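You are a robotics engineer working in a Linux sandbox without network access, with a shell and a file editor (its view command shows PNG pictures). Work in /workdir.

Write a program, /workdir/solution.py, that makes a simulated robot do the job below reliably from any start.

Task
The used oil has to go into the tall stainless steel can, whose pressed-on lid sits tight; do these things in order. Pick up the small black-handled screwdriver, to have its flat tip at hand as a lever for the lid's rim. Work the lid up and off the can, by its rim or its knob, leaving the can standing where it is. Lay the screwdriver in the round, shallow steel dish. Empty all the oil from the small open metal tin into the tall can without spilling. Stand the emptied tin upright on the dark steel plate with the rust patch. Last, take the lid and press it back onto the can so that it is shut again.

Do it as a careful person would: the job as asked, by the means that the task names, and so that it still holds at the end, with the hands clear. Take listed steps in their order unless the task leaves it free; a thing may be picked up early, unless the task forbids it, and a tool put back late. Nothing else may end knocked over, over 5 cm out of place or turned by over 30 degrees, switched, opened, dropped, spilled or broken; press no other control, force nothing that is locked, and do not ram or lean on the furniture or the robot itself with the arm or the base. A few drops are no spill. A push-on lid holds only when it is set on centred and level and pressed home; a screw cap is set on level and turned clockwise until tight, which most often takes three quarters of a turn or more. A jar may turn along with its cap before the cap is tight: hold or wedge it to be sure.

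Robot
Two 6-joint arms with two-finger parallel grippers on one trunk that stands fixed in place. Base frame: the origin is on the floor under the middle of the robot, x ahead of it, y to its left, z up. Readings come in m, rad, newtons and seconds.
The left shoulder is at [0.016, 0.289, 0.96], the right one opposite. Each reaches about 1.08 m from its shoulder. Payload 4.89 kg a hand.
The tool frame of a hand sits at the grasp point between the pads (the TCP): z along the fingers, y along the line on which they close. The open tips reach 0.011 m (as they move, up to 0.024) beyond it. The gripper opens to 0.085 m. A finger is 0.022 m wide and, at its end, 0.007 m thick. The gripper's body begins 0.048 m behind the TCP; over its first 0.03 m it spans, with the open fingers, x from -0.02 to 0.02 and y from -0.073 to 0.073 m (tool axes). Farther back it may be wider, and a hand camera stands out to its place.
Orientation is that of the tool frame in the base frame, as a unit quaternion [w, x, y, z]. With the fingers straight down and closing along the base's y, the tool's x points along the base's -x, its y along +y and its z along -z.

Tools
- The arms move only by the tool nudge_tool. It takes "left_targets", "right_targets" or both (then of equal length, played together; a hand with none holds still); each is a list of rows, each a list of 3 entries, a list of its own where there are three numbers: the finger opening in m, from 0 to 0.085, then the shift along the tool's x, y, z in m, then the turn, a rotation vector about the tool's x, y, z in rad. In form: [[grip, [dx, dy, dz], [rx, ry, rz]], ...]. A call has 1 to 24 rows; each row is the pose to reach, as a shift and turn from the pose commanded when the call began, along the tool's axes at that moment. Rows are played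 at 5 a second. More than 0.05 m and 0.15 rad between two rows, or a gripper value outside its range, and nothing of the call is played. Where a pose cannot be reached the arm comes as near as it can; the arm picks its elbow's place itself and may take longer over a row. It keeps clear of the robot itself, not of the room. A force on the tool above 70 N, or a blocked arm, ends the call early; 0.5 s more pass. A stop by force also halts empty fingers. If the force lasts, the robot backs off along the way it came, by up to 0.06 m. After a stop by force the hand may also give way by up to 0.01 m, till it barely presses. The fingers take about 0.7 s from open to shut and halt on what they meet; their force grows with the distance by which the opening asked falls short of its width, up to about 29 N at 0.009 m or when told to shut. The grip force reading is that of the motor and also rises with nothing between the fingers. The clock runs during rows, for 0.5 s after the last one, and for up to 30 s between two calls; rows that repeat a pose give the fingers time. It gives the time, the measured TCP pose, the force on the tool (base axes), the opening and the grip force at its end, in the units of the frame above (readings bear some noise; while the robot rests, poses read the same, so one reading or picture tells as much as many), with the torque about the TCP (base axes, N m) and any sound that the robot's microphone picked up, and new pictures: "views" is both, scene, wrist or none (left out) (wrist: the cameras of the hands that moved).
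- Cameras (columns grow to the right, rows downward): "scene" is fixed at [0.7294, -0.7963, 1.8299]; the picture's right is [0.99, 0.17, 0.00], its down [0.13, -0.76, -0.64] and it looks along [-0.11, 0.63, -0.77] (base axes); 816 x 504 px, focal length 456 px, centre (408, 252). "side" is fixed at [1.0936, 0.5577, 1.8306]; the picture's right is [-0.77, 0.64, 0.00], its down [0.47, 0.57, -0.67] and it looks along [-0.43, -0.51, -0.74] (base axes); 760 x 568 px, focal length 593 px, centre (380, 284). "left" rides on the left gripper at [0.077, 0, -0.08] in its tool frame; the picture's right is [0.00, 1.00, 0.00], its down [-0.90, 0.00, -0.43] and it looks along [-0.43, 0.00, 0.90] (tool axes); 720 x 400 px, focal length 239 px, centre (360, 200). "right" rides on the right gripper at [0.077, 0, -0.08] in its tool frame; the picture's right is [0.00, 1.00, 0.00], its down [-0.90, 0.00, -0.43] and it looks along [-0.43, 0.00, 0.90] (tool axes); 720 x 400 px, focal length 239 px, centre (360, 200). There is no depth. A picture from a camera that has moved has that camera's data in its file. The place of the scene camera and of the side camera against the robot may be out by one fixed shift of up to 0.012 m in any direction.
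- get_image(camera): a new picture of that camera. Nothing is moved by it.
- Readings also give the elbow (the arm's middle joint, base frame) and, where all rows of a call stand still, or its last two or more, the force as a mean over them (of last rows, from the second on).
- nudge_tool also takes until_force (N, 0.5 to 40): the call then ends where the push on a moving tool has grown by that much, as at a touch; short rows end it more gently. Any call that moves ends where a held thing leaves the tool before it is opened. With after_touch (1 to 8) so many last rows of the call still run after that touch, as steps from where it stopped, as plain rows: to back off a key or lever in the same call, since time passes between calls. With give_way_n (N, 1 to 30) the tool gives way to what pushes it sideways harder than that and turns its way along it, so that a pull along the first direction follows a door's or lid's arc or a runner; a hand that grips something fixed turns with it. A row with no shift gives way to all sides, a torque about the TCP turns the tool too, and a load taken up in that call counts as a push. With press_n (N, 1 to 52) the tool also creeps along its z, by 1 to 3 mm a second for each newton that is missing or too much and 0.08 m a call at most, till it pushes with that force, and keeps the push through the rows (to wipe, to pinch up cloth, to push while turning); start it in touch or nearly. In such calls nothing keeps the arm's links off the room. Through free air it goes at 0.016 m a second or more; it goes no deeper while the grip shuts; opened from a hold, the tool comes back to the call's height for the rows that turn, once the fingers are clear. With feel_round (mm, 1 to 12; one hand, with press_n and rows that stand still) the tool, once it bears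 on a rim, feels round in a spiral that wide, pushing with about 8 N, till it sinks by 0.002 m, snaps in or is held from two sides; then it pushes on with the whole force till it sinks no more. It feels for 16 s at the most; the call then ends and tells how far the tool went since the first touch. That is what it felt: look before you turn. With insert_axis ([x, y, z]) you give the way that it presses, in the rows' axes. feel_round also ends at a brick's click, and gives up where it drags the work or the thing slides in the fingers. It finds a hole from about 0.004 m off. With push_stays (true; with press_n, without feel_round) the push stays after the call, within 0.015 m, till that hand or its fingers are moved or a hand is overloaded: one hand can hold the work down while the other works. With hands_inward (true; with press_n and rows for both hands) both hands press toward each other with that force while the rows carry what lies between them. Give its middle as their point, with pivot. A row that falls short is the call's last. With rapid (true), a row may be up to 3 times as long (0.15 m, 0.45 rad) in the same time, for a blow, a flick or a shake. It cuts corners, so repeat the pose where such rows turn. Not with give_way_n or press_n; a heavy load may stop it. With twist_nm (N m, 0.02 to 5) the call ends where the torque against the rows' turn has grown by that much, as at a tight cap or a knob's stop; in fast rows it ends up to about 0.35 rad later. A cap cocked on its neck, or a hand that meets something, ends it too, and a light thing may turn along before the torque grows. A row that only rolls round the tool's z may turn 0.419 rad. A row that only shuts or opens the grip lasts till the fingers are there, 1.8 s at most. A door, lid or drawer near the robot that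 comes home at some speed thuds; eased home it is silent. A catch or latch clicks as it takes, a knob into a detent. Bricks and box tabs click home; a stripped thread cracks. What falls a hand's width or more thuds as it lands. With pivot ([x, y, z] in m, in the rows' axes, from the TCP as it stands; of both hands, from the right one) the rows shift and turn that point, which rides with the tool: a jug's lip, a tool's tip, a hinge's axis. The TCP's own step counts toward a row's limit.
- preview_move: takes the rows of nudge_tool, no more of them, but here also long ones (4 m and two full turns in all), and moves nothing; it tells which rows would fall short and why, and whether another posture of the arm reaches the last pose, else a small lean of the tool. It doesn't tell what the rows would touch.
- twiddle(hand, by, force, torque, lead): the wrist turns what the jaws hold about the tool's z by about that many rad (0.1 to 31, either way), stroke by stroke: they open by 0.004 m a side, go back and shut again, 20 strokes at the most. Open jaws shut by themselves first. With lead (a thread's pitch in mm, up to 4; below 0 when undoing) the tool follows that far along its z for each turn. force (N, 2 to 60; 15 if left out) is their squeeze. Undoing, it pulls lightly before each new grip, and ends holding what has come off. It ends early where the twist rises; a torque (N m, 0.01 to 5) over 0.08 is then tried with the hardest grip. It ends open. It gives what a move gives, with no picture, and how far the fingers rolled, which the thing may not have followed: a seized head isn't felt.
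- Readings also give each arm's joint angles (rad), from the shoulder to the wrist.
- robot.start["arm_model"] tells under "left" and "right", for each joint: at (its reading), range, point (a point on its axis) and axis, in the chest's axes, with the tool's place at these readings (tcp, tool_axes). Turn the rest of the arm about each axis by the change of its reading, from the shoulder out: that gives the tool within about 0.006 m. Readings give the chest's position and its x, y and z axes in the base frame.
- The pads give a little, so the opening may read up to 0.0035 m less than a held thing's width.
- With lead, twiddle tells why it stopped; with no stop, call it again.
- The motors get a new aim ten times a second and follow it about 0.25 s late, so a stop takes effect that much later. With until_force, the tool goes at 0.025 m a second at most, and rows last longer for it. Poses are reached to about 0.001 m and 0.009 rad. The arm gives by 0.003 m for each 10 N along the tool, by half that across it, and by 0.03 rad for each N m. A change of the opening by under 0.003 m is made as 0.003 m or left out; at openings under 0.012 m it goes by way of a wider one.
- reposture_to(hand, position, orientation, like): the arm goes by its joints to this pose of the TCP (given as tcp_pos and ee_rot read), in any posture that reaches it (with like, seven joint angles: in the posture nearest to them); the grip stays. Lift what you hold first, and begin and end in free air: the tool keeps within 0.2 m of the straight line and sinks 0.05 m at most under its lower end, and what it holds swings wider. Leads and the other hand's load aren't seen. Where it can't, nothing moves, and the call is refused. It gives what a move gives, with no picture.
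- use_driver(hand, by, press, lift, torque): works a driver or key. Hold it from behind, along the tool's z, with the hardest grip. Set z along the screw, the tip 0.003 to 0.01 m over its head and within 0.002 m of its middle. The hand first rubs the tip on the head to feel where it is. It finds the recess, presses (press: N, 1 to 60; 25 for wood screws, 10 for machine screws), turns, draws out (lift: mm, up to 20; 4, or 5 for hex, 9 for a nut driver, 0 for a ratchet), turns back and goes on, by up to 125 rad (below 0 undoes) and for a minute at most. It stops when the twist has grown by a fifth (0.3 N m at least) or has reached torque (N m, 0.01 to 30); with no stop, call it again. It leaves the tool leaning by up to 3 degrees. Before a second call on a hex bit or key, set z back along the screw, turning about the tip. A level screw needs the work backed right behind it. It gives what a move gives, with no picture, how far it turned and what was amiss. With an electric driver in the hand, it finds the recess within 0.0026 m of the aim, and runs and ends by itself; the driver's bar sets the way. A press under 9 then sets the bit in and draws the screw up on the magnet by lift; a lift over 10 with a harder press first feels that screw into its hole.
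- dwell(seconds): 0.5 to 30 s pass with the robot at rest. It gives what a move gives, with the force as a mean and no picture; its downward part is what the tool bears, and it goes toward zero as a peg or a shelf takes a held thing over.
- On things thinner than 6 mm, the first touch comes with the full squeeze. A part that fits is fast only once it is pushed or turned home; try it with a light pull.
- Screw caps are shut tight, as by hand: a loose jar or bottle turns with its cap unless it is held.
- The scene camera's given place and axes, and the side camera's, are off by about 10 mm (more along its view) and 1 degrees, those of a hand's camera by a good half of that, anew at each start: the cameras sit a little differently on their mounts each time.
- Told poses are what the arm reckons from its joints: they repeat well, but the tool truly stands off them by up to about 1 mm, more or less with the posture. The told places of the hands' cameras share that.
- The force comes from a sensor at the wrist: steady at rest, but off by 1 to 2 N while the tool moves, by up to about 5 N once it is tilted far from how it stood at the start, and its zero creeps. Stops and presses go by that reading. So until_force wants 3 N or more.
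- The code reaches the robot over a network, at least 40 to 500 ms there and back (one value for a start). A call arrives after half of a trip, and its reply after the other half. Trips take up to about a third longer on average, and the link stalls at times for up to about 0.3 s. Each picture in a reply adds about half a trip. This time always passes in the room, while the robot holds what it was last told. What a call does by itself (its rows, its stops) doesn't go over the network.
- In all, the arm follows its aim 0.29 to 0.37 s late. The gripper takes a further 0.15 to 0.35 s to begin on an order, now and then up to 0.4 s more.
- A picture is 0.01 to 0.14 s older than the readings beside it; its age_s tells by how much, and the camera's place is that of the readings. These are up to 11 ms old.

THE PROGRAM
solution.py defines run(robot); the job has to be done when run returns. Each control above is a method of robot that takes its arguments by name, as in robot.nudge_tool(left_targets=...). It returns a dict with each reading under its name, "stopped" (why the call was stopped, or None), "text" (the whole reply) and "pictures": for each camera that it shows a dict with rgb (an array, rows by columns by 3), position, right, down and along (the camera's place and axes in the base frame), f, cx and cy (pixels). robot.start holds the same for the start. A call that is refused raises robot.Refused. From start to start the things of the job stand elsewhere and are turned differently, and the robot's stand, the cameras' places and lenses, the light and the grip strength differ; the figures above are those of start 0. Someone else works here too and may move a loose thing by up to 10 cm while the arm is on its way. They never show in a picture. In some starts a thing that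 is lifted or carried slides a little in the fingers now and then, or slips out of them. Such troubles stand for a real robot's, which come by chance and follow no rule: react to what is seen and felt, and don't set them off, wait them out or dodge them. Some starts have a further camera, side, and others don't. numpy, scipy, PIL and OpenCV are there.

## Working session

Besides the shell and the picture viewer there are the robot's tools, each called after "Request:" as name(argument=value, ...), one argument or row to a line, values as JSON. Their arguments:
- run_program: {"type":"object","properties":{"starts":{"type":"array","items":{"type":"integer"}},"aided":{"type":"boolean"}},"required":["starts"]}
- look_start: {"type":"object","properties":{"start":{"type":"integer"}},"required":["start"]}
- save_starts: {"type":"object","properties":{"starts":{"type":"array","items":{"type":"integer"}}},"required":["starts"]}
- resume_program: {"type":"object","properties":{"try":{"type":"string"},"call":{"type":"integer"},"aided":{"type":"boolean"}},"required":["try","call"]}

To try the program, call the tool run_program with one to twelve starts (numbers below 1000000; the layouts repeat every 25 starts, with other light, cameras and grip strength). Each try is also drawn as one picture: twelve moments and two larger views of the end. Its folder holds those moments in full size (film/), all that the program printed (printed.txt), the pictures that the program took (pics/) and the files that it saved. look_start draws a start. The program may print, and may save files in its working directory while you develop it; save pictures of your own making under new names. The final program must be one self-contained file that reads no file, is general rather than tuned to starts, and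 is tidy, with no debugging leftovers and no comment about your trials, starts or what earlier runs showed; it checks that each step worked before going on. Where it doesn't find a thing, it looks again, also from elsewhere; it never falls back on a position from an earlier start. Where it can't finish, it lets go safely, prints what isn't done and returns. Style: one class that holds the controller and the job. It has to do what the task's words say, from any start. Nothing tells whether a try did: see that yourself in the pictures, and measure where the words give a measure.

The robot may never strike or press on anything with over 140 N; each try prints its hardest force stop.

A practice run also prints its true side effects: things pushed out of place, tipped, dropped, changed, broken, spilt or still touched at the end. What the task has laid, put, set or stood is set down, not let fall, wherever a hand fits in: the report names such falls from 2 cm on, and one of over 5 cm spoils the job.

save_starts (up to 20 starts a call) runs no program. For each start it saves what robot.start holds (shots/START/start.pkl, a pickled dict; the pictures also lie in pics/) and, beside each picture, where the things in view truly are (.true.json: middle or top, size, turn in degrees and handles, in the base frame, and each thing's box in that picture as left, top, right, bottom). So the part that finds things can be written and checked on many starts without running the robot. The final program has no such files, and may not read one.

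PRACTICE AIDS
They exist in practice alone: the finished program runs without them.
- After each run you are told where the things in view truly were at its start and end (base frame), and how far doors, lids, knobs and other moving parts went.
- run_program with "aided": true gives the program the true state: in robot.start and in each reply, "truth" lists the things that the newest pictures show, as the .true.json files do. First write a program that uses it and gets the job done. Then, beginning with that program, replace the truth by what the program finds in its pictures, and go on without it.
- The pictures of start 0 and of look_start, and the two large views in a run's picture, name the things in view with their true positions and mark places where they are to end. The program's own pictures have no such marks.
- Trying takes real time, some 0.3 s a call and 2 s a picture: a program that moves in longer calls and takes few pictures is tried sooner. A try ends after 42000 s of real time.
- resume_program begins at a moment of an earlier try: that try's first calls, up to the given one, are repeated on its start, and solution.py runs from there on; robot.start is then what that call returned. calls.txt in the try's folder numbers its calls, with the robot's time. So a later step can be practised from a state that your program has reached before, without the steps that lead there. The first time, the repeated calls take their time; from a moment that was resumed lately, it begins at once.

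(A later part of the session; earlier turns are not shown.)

```bash
cd /workdir && ls && cat mk.sh && wc -l src/*.py && cat src/e_job.py
```

```text
__pycache__
bare.py
chain.py
crops.py
dbg.py
dev0.py
dev1.py
dev10.py
dev2.py
dev3.py
dev4.py
dev5.py
dev6.py
dev7.py
dev8.py
dev9.py
e1.py
e10.py
e11.py
e12.py
e13.py
e14.py
e15.py
e16.py
e17.py
e18.py
e19.py
e2.py
e20.py
e21.py
e3.py
e4.py
e5.py
e6.py
e7.py
e8.py
e9.py
fake.py
final_050.py
final_051.py
final_065.py
fp.py
jumps.py
keep.py
kin.py
last.sh
lay.py
ld.py
lib.py
lint.py
lv.sh
maps.pkl
mc.py
mk.sh
mkkeep.py
mont.py
off.py
ortho.py
pics
pm.py
probe.py
pv.py
rnd.py
runs
sag.py
sag2.py
sag3.py
scan.py
sd.py
sd2.py
sd3.py
shots
sm.sh
sol_off.py
solution.py
sp.py
src
src_bak_035
src_bak_039
src_bak_046
src_bak_061
st.py
start0
t.py
t2.py
tab.py
tg.py
um.py
up.py
v
v.py
v1.py
v2.py
v3.py
v4.py
var.py
#!/bin/bash
cd /workdir; cat src/*.py $@ > solution.py; python3 -m py_compile solution.py
  134 src/a_head.py
  282 src/b_motion.py
   94 src/c_vision.py
  267 src/d_find.py
  431 src/e_job.py
 1208 total

    # ------------------------------------------------------------------ taking and putting down

    def leaning(self, hand, lean, roll=0, swings=(0, 20, -20, 40, -40, 60, -60, 90, -90)):
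        """A function that gives the hand's axes for work at a place, pointing away from the arm's foot or nearly."""
        return lambda place: [aim(self.outward(hand, place) + swing, lean, roll) for swing in swings]

    def tin_ways(self, lean, senses):
        """The same with the camera on top, where the wrist has to keep to one side of its stop."""
        return self.leaning("left", lean, 180, [sense * swing for swing in (20, 30, 45, 60, 80) for sense in senses])

    def hold_at(self, name, foot, axes):
        """The TCP's place with a thing in the hand whose foot is at the given place."""
        if name == "lid":
            return foot + UP * (KNOB_HEIGHT - 0.001) - axes[:, 2] * 0.012
        if name == "tin":
            return foot + UP * TIN_GRASP
        return foot + UP * (HANDLE_WIDTH / 2 + np.abs(axes[2, :2]) @ (0.009, 0.012)) - axes[:, 2] * 0.0185

    def approach_merit(self, hand, name, foot, axes, opening, above=0.08):
        place = self.hold_at(name, foot, axes)
        but = (name, "can") if foot[2] == LID_SEAT else (name,)
        return self.merit(hand, [(place + UP * above, axes), (place, axes)], opening, but)

    def take(self, hand, name, foot, axes, opening, above):
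        """Come down on a thing and shut the fingers on it; gives the upward force on the empty hand."""
        place = self.hold_at(name, foot, axes)
        self.opening[hand] = opening
        path = self.line(hand, place + UP * above, axes)
        if len(path) > 8 or self.merit(hand, path, opening, (name,), self.joints(hand)) <= 0.2:
            path = self.route(hand, place + UP * above, axes)
        self.play({hand: path})
        if name != "screwdriver":
            self.check(name, self.look(hand))
        if self.move(hand, place, step=0.01, until_force=7) and self.pose(hand)[0][2] > place[2] + 0.003:
            self.shift(hand, UP * 0.02, step=0.01)
            raise RuntimeError(f"the fingers met something on the way to the {name}")
        empty = self.lift_force(hand)
        self.grip(hand, 0.0)
        if abs(self.gap(hand) - GRIP_WIDTH[name]) > 0.004:
            self.grip(hand, opening)
            raise RuntimeError(f"the fingers missed the {name}")
        self.held[hand], self.grasp_axes[hand], self.sag[hand] = name, axes, 0.0
        return empty

    def let_go(self, hand, foot):
        name, self.held[hand] = self.held[hand], None
        self.places[name] = foot
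        self.grip(hand, min(WIDE_OPEN, GRIP_WIDTH[name] + (0.017 if name == "screwdriver" else 0.03)))
        self.shift(hand, UP * 0.055, step=0.015)

    def set_down(self, hand, foot, axes):
        """Lower the held thing till it bears and let it go.

        An early touch means that it has slid in the fingers. On the open bench it may also mean that something is
        in the way, so there it counts only when it comes a second time.
        """
        name = self.held[hand]
        place = self.hold_at(name, foot, axes)
        self.go(hand, place + UP * 0.05, axes)
        self.move(hand, place + UP * (0.016 + self.sag[hand]), step=0.01, until_force=7)
        heights = [np.inf]
        for _ in range(3):
            touched = self.move(hand, place - UP * 0.012, step=0.003, until_force=4)
            heights.append(self.pose(hand)[0][2] - place[2])
            if heights[-1] < 0.003 or heights[-2] - heights[-1] < 0.002:
                break
            self.shift(hand, UP * 0.002)
        if touched and -0.006 < heights[-1] < (self.sag[hand] if foot[2] == BENCH else MOST_SAG) + 0.012:
            return self.let_go(hand, foot)
        self.sag[hand] = np.clip(heights[-1], 0, MOST_SAG)
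        self.move(hand, place + UP * 0.05, step=0.01)
        raise RuntimeError(f"the {name} did not come to rest where it should")

    def put_aside(self, hand):
        """Set what a hand holds on a free spot of the bench."""
        name = self.held[hand]
        ways = {"lid": self.leaning(hand, 45, swings=(0, 25, -25)), "tin": self.tin_ways(50, [self.sense]),
                "screwdriver": lambda _: [yaw(by) @ self.grasp_axes[hand] for by in (0, 60, -60, 120, -120, 180)]}[name]
        spots = [self.places[name]] * (name == "tin") + self.free_spots(name, hand)
        foot, axes = self.best([(foot, axes) for foot in spots for axes in ways(foot)],
                               lambda choice: self.approach_merit(hand, name, *choice, GRIP_WIDTH[name] + 0.02, 0.22),
                               f"put the {name} down")
        try:
            self.set_down(hand, foot, axes)
        finally:
            points, room = self.bare
            room[np.linalg.norm(points[..., :2] - foot[:2], axis=2) < 0.04 * bool(self.held[hand])] = 0

    # ------------------------------------------------------------------ the job

    def driver_ways(self, pitches, leans):
        """The hand's axes for a grasp across the screwdriver, tilted along and around its shaft."""
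        shaft = self.turns["screwdriver"]
        return [turn(heading(shaft) * np.radians(lean)) @ aim(shaft + flip, pitch)
                for lean in leans for pitch in pitches for flip in (0, 180)]

    def nudge_driver(self, choices, what):
        """Push the screwdriver with the shut fingers; a choice is their axes, where they begin and their stroke."""
        def merit(choice):
            axes, begin, stroke = choice
            poses = [(begin + UP * 0.05, axes)] + [(begin + stroke * share, axes) for share in np.linspace(0, 1, 5)]
            return 4 * self.merit("right", poses, 0.0, ("screwdriver",))

        axes, begin, stroke = self.best(choices, merit, what)
        self.opening["right"] = 0.0
        self.go("right", begin + UP * 0.05, axes)
        if not self.move("right", begin, step=0.01, until_force=7):
            self.shift("right", stroke, step=0.005, until_force=7)
        self.shift("right", UP * 0.06)
        self.opening["right"] = 0.06
        self.places["screwdriver"] = self.grounded("screwdriver", self.places["screwdriver"] + stroke * 0.8)

    def topple_driver(self, foot):
        """Tip the standing screwdriver over, toward the dish's middle or a free spot."""
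        goals = self.free_spots("screwdriver", "right") if apart(foot, self.places["dish"]) > DISH_RADIUS else []
        goal = min(goals or [self.places["dish"]], key=lambda spot: abs(apart(spot, foot) - 0.08))
        stroke = heading(bearing(goal - foot)) * 0.06
        self.places["screwdriver"] = foot
        self.nudge_driver([(axes, foot + UP * 0.082 - stroke / 2, stroke) for lean in (0, 25)
                           for axes in self.leaning("right", lean)(foot)], "tip the screwdriver over")

    def shove_driver(self):
        """Push the screwdriver lengthwise away from the can, beside which the open fingers have no room."""
        handle, shaft, choices = self.places["screwdriver"], heading(self.turns["screwdriver"]), []
        away = np.cross(UP, shaft) * np.sign(np.cross(shaft, handle - self.places["can"])[2])
        for way, reach in ((shaft, HANDLE_LENGTH / 2), (-shaft, DRIVER_LENGTH - HANDLE_LENGTH / 2)):
            goal = handle + way * 0.08
            free = goal[0] > self.corner[0] + 0.05 and all(
                apart(goal, self.places[other]) > SIZES[other][0] + 0.012 for other in ("can", "tin", "dish"))
            for lean, aside, roll in itertools.product((15, 25, 35), (0, 0.004, 0.008), (0, 180)) if free else ():
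                axes = aim(bearing(-away), lean, roll)
                tips = handle - way * (reach + 0.018) + away * aside + UP * (0.002 + 0.011 * np.sin(np.radians(lean)))
                choices.append((axes, tips - axes[:, 2] * 0.024, way * 0.09))
        self.nudge_driver(choices, "get at the screwdriver")

    def take_driver(self):
        """Take the screwdriver from above; from a tight place it is first taken aslant, or pushed, to a free one."""
        name = "screwdriver"
        for _ in range(3):
            if self.held["right"]:
                return
            self.opening["right"] = 0.06
            handle = self.find(name, "right",
                               lambda place: self.driver_ways([0], [0]) + self.leaning("right", 15)(place))
            shaft = heading(self.turns[name])
            foot = handle + shaft * 0.0085

            def merit(axes):
                return 2 * self.approach_merit("right", name, foot, axes, 0.022)

            upright = self.driver_ways([0], (0, 5, -5, 10, -10))
            tight = max(map(merit, upright)) < 0.2
            ways = self.driver_ways((0, 20, -20, 35, -35, -50, -62), (0, 10, -10, 16, -16)) if tight else upright
            if tight and handle[2] == BENCH and max(map(merit, ways)) < 0.1:
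                self.shove_driver()
                continue
            axes = self.best(ways, merit, "take the screwdriver")
            self.take("right", name, foot, axes, 0.022, 0.05)
            tip = handle + shaft * (DRIVER_LENGTH - HANDLE_LENGTH / 2) + UP * HANDLE_WIDTH / 2
            self.driver_tip = axes.T @ (tip - self.aimed["right"][0])
            self.driver_used = tight
            self.shift("right", UP * 0.05, step=0.015)
            if tight:
                self.put_aside("right")
        if not self.held["right"]:
            raise RuntimeError("there is no room to take the screwdriver well")

    def lever_pose(self, tip, azimuth, rise):
        """The right hand's pose with the blade at a point, aimed along an azimuth and rising by some degrees."""
        axes = turn(heading(azimuth + 90) * np.radians(rise)) @ aim(azimuth - 90, 65, 90 * np.sign(self.driver_tip[0]))
        return tip - axes @ self.driver_tip, axes

    def blade(self):
        place, axes = self.pose("right")
        return place + axes @ self.driver_tip

    def pry_lid(self):
        """Steady the can in the left hand's open fingers and lever the rim up from the other side."""
        def fork(azimuth, back=0.0):
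            return at(self.places["can"] + heading(azimuth) * (0.051 + back), LID_SEAT - 0.01), aim(azimuth - 180, 62)

        def lever(azimuth, radius, height, rise=-5):
            return self.lever_pose(at(self.places["can"] - heading(azimuth) * radius, height), azimuth, rise)

        def merit(azimuth):
            poses = [lever(azimuth, 0.15, TRAVEL), lever(azimuth, 0.06, LID_SEAT), lever(azimuth, 0.06, LID_SEAT, 17)]
            return min(self.merit("right", poses, HANDLE_WIDTH, ("can", "lid")),
                       self.merit("left", [fork(azimuth, 0.04), fork(azimuth)], WIDE_OPEN, ("can", "lid")))

        if "lid" in self.lost:
            self.survey()
        azimuth = self.best((120, 110, 130, 100, 140, 90), merit, "lever the lid")
        toward = heading(azimuth)
        self.opening["left"] = WIDE_OPEN
        self.go("right", *lever(azimuth, 0.15, TRAVEL - 0.02))
        self.find("lid", "left", lambda place: [aim(azimuth - 180, 25)] + self.leaning("left", 25)(place))
        self.go("left", *fork(azimuth, 0.04))
        self.move("right", *lever(azimuth, 0.05, LID_SEAT + LID_HEIGHT + 0.025))
        self.driver_used = True
        if not self.shift("right", -UP * 0.04, step=0.004, until_force=4):
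            raise RuntimeError("the blade did not find the lid")
        rim = self.blade()[2] - LID_HEIGHT - 0.0025
        self.play({"right": [lever(azimuth, radius, rim + height) for radius, height in
                             ((0.05, 0.037), (0.08, 0.037), (0.08, -0.0055), (0.067, -0.0055))],
                   "left": self.line("left", *fork(azimuth, 0.008), rows=3)})
        for firmness in (1, 2, 3):
            self.lever_once(azimuth, rim, firmness)
            if not self.lid_fast:
                break
        self.play({"right": self.line("right", self.aimed["right"][0] - toward * 0.05, rows=2),
                   "left": self.line("left", self.aimed["left"][0] + toward * 0.04, rows=2)})
        if self.lid_fast:
            raise RuntimeError("the lid is still fast")

    def lever_once(self, azimuth, rim, firmness):
        """Pinch the can between fingers and blade, lever till the lid pops, and raise its rim off the catch."""
        toward, low = heading(azimuth), self.aimed["left"][0][2]
        if not self.play({hand: self.line(hand, self.aimed[hand][0] + toward * 0.022 * sign, step=0.003)
                          for hand, sign in (("right", 1), ("left", -1))}, until_force=4):
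            raise RuntimeError("the hands did not find the can's wall")
        tip, squeeze = at(self.blade(), rim + 0.0015 * firmness), toward * (0.0063 + 0.0007 * firmness)
        self.move("right", *self.lever_pose(tip, azimuth, -5), rows=3)
        self.play({"right": self.line("right", self.aimed["right"][0] + squeeze, rows=4),
                   "left": self.line("left", at(self.aimed["left"][0] - squeeze, low - 0.002), rows=4)})
        for rise in (3, 11):
            self.move("right", *self.lever_pose(tip + squeeze, azimuth, rise), rows=4)
            if not self.lid_fast:
                self.move("right", *self.lever_pose(tip + squeeze, azimuth, rise / 2 + 11), rows=4)
                break
        lift = 0.0 if self.lid_fast else 0.005
        self.play({"right": self.line("right", at(self.pose("right")[0], self.aimed["right"][0][2] + lift), rows=10),
                   "left": self.line("left", at(self.pose("left")[0] + toward * 0.001, low), rows=10)})
        self.shift("right", UP * lift, rows=3)
        self.move("right", *self.lever_pose(at(self.blade(), rim - 0.006), azimuth, -5), rows=8)
        self.play({hand: self.line(hand, self.aimed[hand][0] + toward * 0.007 * sign)
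                   for hand, sign in (("right", -1), ("left", 1))})

    def take_lid(self):
        """Take the lid by its knob and lift it a little; tells whether it came alone."""
        self.opening["left"] = WIDE_OPEN
        foot = self.find("lid", "left", self.leaning("left", 25))
        axes = self.best(self.leaning("left", 45)(foot),
                         lambda axes: self.approach_merit("left", "lid", foot, axes, 0.05), "take the lid")
        empty = self.take("left", "lid", foot, axes, 0.05, 0.035)
        self.shift("left", UP * 0.007, rows=3)
        if foot[2] == LID_SEAT and empty - self.lift_force("left") > 3.2:
            self.shift("left", -UP * 0.007, rows=4)
            self.let_go("left", foot)
            self.lid_fast = True
            return False
        self.shift("left", UP * 0.04, step=0.01)
        return True

    def open_can(self):
        if not self.held["left"]:
            if self.lid_fast:
                if self.held["right"] and self.driver_used:
                    self.put_aside("right")
                self.take_driver()
                self.pry_lid()
            self.rest("right")
            if not self.take_lid():
                raise RuntimeError("the lid is still fast")
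        self.put_aside("left")
        self.rest("left")

    def lay_driver(self):
        name = "screwdriver"
        try:
            self.take_driver()
        except RuntimeError:
            if self.held["right"] or self.places[name][2] != BENCH + DISH_FLOOR or self.failures < 3:
                raise
            print("The screwdriver has fallen into the dish out of the fingers' reach; it may not lie flat there.")
            return self.rest("right")
        floor = self.find("dish", "right", self.leaning("right", 15)) + UP * DISH_FLOOR
        axes = self.best(self.leaning("right", 0)(floor),
                         lambda axes: self.approach_merit("right", name, floor, axes, 0.03), "reach into the dish")
        foot = floor - axes[:, 0] * np.sign(self.driver_tip[0]) * 0.008
        self.set_down("right", foot, axes)
        self.grip("right", 0.06)
        self.confirm(name, "dish", "right", self.leaning("right", 15), 0.05)
        self.rest("right")

    def pour_path(self, level, sense, slant):
        """Poses that roll the tin over from a level grasp, keeping its lip above the middle of the can."""
        azimuth, tin_axis = bearing(level[:, 2]), level.T @ UP
        path = []
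        for lean, roll in zip(np.r_[np.linspace(50, slant, 5), [slant] * 60, np.linspace(slant + 3, 72, 12)],
                              np.r_[[0] * 5, 3:181:3, [180] * 12]):
            axes = aim(azimuth, lean, 180 - sense * roll)
            mouth = axes @ tin_axis
            downhill = mouth * mouth[2] - UP + heading(azimuth) * 1e-6
            lip = mouth * (TIN_HEIGHT - TIN_GRASP) + downhill / np.linalg.norm(downhill) * TIN_RADIUS
            height = CAN_TOP + 0.022 + (TIN_HEIGHT + MOST_SAG - 0.008) * max(mouth[2], 0)
            path.append((at(self.places["can"], height) - lip, axes))
        return path

    def plan_pour(self, sense):
        """The best path for rolling the tin over in this sense, and its merit."""
        paths = [self.pour_path(level, sense, slant) for slant in (35, 42, 49)
                 for level in self.tin_ways(50, [sense])(self.places["can"])]
        merits = [self.merit("left", path[::8] + path[-1:], 2 * TIN_RADIUS, ("tin",)) for path in paths]
        return paths[int(np.argmax(merits))], max(merits)

    def take_tin(self):
        if self.held["left"]:
            return
        self.opening["left"] = WIDE_OPEN
        pours = {sense: self.plan_pour(sense)[1] for sense in (-1, 1)}
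        senses = [sense for sense in sorted(pours, key=pours.get, reverse=True) if pours[sense] > 0]
        foot = self.find("tin", "left", self.tin_ways(20, senses))
        self.sense, axes = self.best(
            [(sense, axes) for sense in senses for axes in self.tin_ways(50, [sense])(foot)],
            lambda choice: self.approach_merit("left", "tin", foot, choice[1], WIDE_OPEN), "take the tin")
        self.take("left", "tin", foot, axes, WIDE_OPEN, 0.055)

    def pour_oil(self):
        for taken_anew in (False, True):
            self.take_tin()
            self.find("can", "left", self.tin_ways(50, [self.sense]))
            if taken_anew or self.in_mouth(self.look("left"))[1] < 0.55:
                break
            self.sag["left"] = MOST_SAG
            self.put_aside("left")
        path, merit = self.plan_pour(self.sense)
        if merit <= 0:
            raise RuntimeError("there is no safe way to pour")
        self.go("left", *path[0])
        self.check("can", self.look("left"))
        self.play({"left": path[1:25]})
        for seconds in (4, 10, 20):
            self.play({"left": path[25:]})
            self.note(self.robot.dwell(seconds=seconds))
            self.play({"left": path[:23:-2]})
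            oil = self.in_mouth(self.look("left"))[0]
            if oil < 0.03:
                break
        self.play({"left": path[22::-2]})
        if oil >= 0.03:
            raise RuntimeError("there is still oil in the tin")

    def stand_tin(self):
        self.take_tin()
        ways = self.tin_ways(50, [self.sense])
        top = self.find("plate", "left", ways) + UP * PLATE_HEIGHT
        self.set_down("left", top, self.best(
            ways(top), lambda axes: self.approach_merit("left", "tin", top, axes, WIDE_OPEN), "reach the plate"))
        view = self.confirm("tin", "plate", "left", self.tin_ways(20, [self.sense]), 0.025)
        foot = self.locate("tin", [view], top, 0.025)[0]
        if self.match("tin's floor", [view], foot, 0.002, 0.0005, [0])[0][2] < SHAPES["tin's floor"][2]:
            raise RuntimeError("the tin does not stand upright")

    def hook_rim(self, resting, axes, push):
        """Centre a lid that rests on the can's rim: dip its near side, slide that against the wall and level it."""
        ahead = heading(bearing(axes[:, 2]))
        arm = resting - at(self.places["can"] - ahead * CAN_RADIUS, CAN_TOP)
        dip = turn(np.cross(ahead, UP) * np.radians(9))
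        self.move("left", resting + UP * 0.008, rows=2)
        self.move("left", resting + dip @ arm - arm - ahead * 0.008 + UP * 0.005, dip @ axes, rows=3)
        touched = self.shift("left", -UP * 0.012, step=0.003, until_force=4)
        self.shift("left", ahead * (0.008 + push) + UP * 0.001 * touched, step=0.003, until_force=4)
        self.shift("left", arm - dip @ arm, axes=axes, rows=4, until_force=4)

    def feel_for_seat(self, place, axes):
        """Lower the lid, which may hang low in the fingers, till it sinks past the can's rim; tells whether it did."""
        highest = 0.0
        for push in (0.0, 0.005, 0.007, 0.009):
            if push:
                self.hook_rim(place + UP * highest, axes, push)
            self.move("left", at(self.aimed["left"][0], place[2] - 0.004), axes, step=0.003, until_force=4)
            height = self.pose("left")[0][2] - place[2]
            highest = max(highest, height)
            if height < max(0.017, highest - 0.01):
                return True
        return False

    def shut_can(self):
        if self.held["left"]:
            self.put_aside("left")
        if self.places["lid"][2] != LID_SEAT:
            self.find("can", "left", self.leaning("left", 25))
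        if not self.take_lid():
            return
        seat = at(self.places["can"], LID_SEAT)
        axes = self.best(self.leaning("left", 45)(seat),
                         lambda axes: self.approach_merit("left", "lid", seat, axes, 0.05), "put the lid on")
        place = self.hold_at("lid", seat, axes)
        self.go("left", place + UP * 0.045, axes)
        free = self.lift_force("left")
        if self.feel_for_seat(place, axes):
            for _ in range(12):
                if self.lid_fast or self.reply["left_ft_force"][2] - free > 48:
                    break
                self.shift("left", -UP * 0.003, rows=2)
            self.move("left", self.pose("left")[0] + UP * 0.001, rows=3)
        if not self.lid_fast:
            self.move("left", at(self.aimed["left"][0], place[2] + 0.045), step=0.008)
            raise RuntimeError("the lid did not go home")
        self.let_go("left", seat)

    def clear_hands(self, for_good):
        """Take the hands back; with for_good, after setting down what they hold."""
        for hand in HANDS:
            try:
                if self.held[hand] and for_good:
                    self.put_aside(hand)
                if self.held[hand] not in ("tin", "lid"):
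                    self.rest(hand)
            except (RuntimeError, self.robot.Refused) as trouble:
                print(f"The {hand} hand is not clear: {trouble}.")

    def work(self):
        steps = [(self.take_driver, "picking up the screwdriver"), (self.open_can, "taking the lid off"),
                 (self.lay_driver, "laying the screwdriver in the dish"), (self.pour_oil, "pouring the oil"),
                 (self.stand_tin, "standing the tin on the plate"), (self.shut_can, "shutting the can")]
        while steps and self.failures < 8:
            try:
                steps[0][0]()
                steps, self.failures = steps[1:], 0
            except (RuntimeError, self.robot.Refused) as trouble:
                print(f"Trouble with {steps[0][1]}: {trouble}.")
                self.failures += 1
                self.clear_hands(False)
        self.clear_hands(True)
        print("Not done: " + ", ".join(what for _, what in steps) + "." if steps else "The job is done.")


def run(robot):
    OilJob(robot).work()
```

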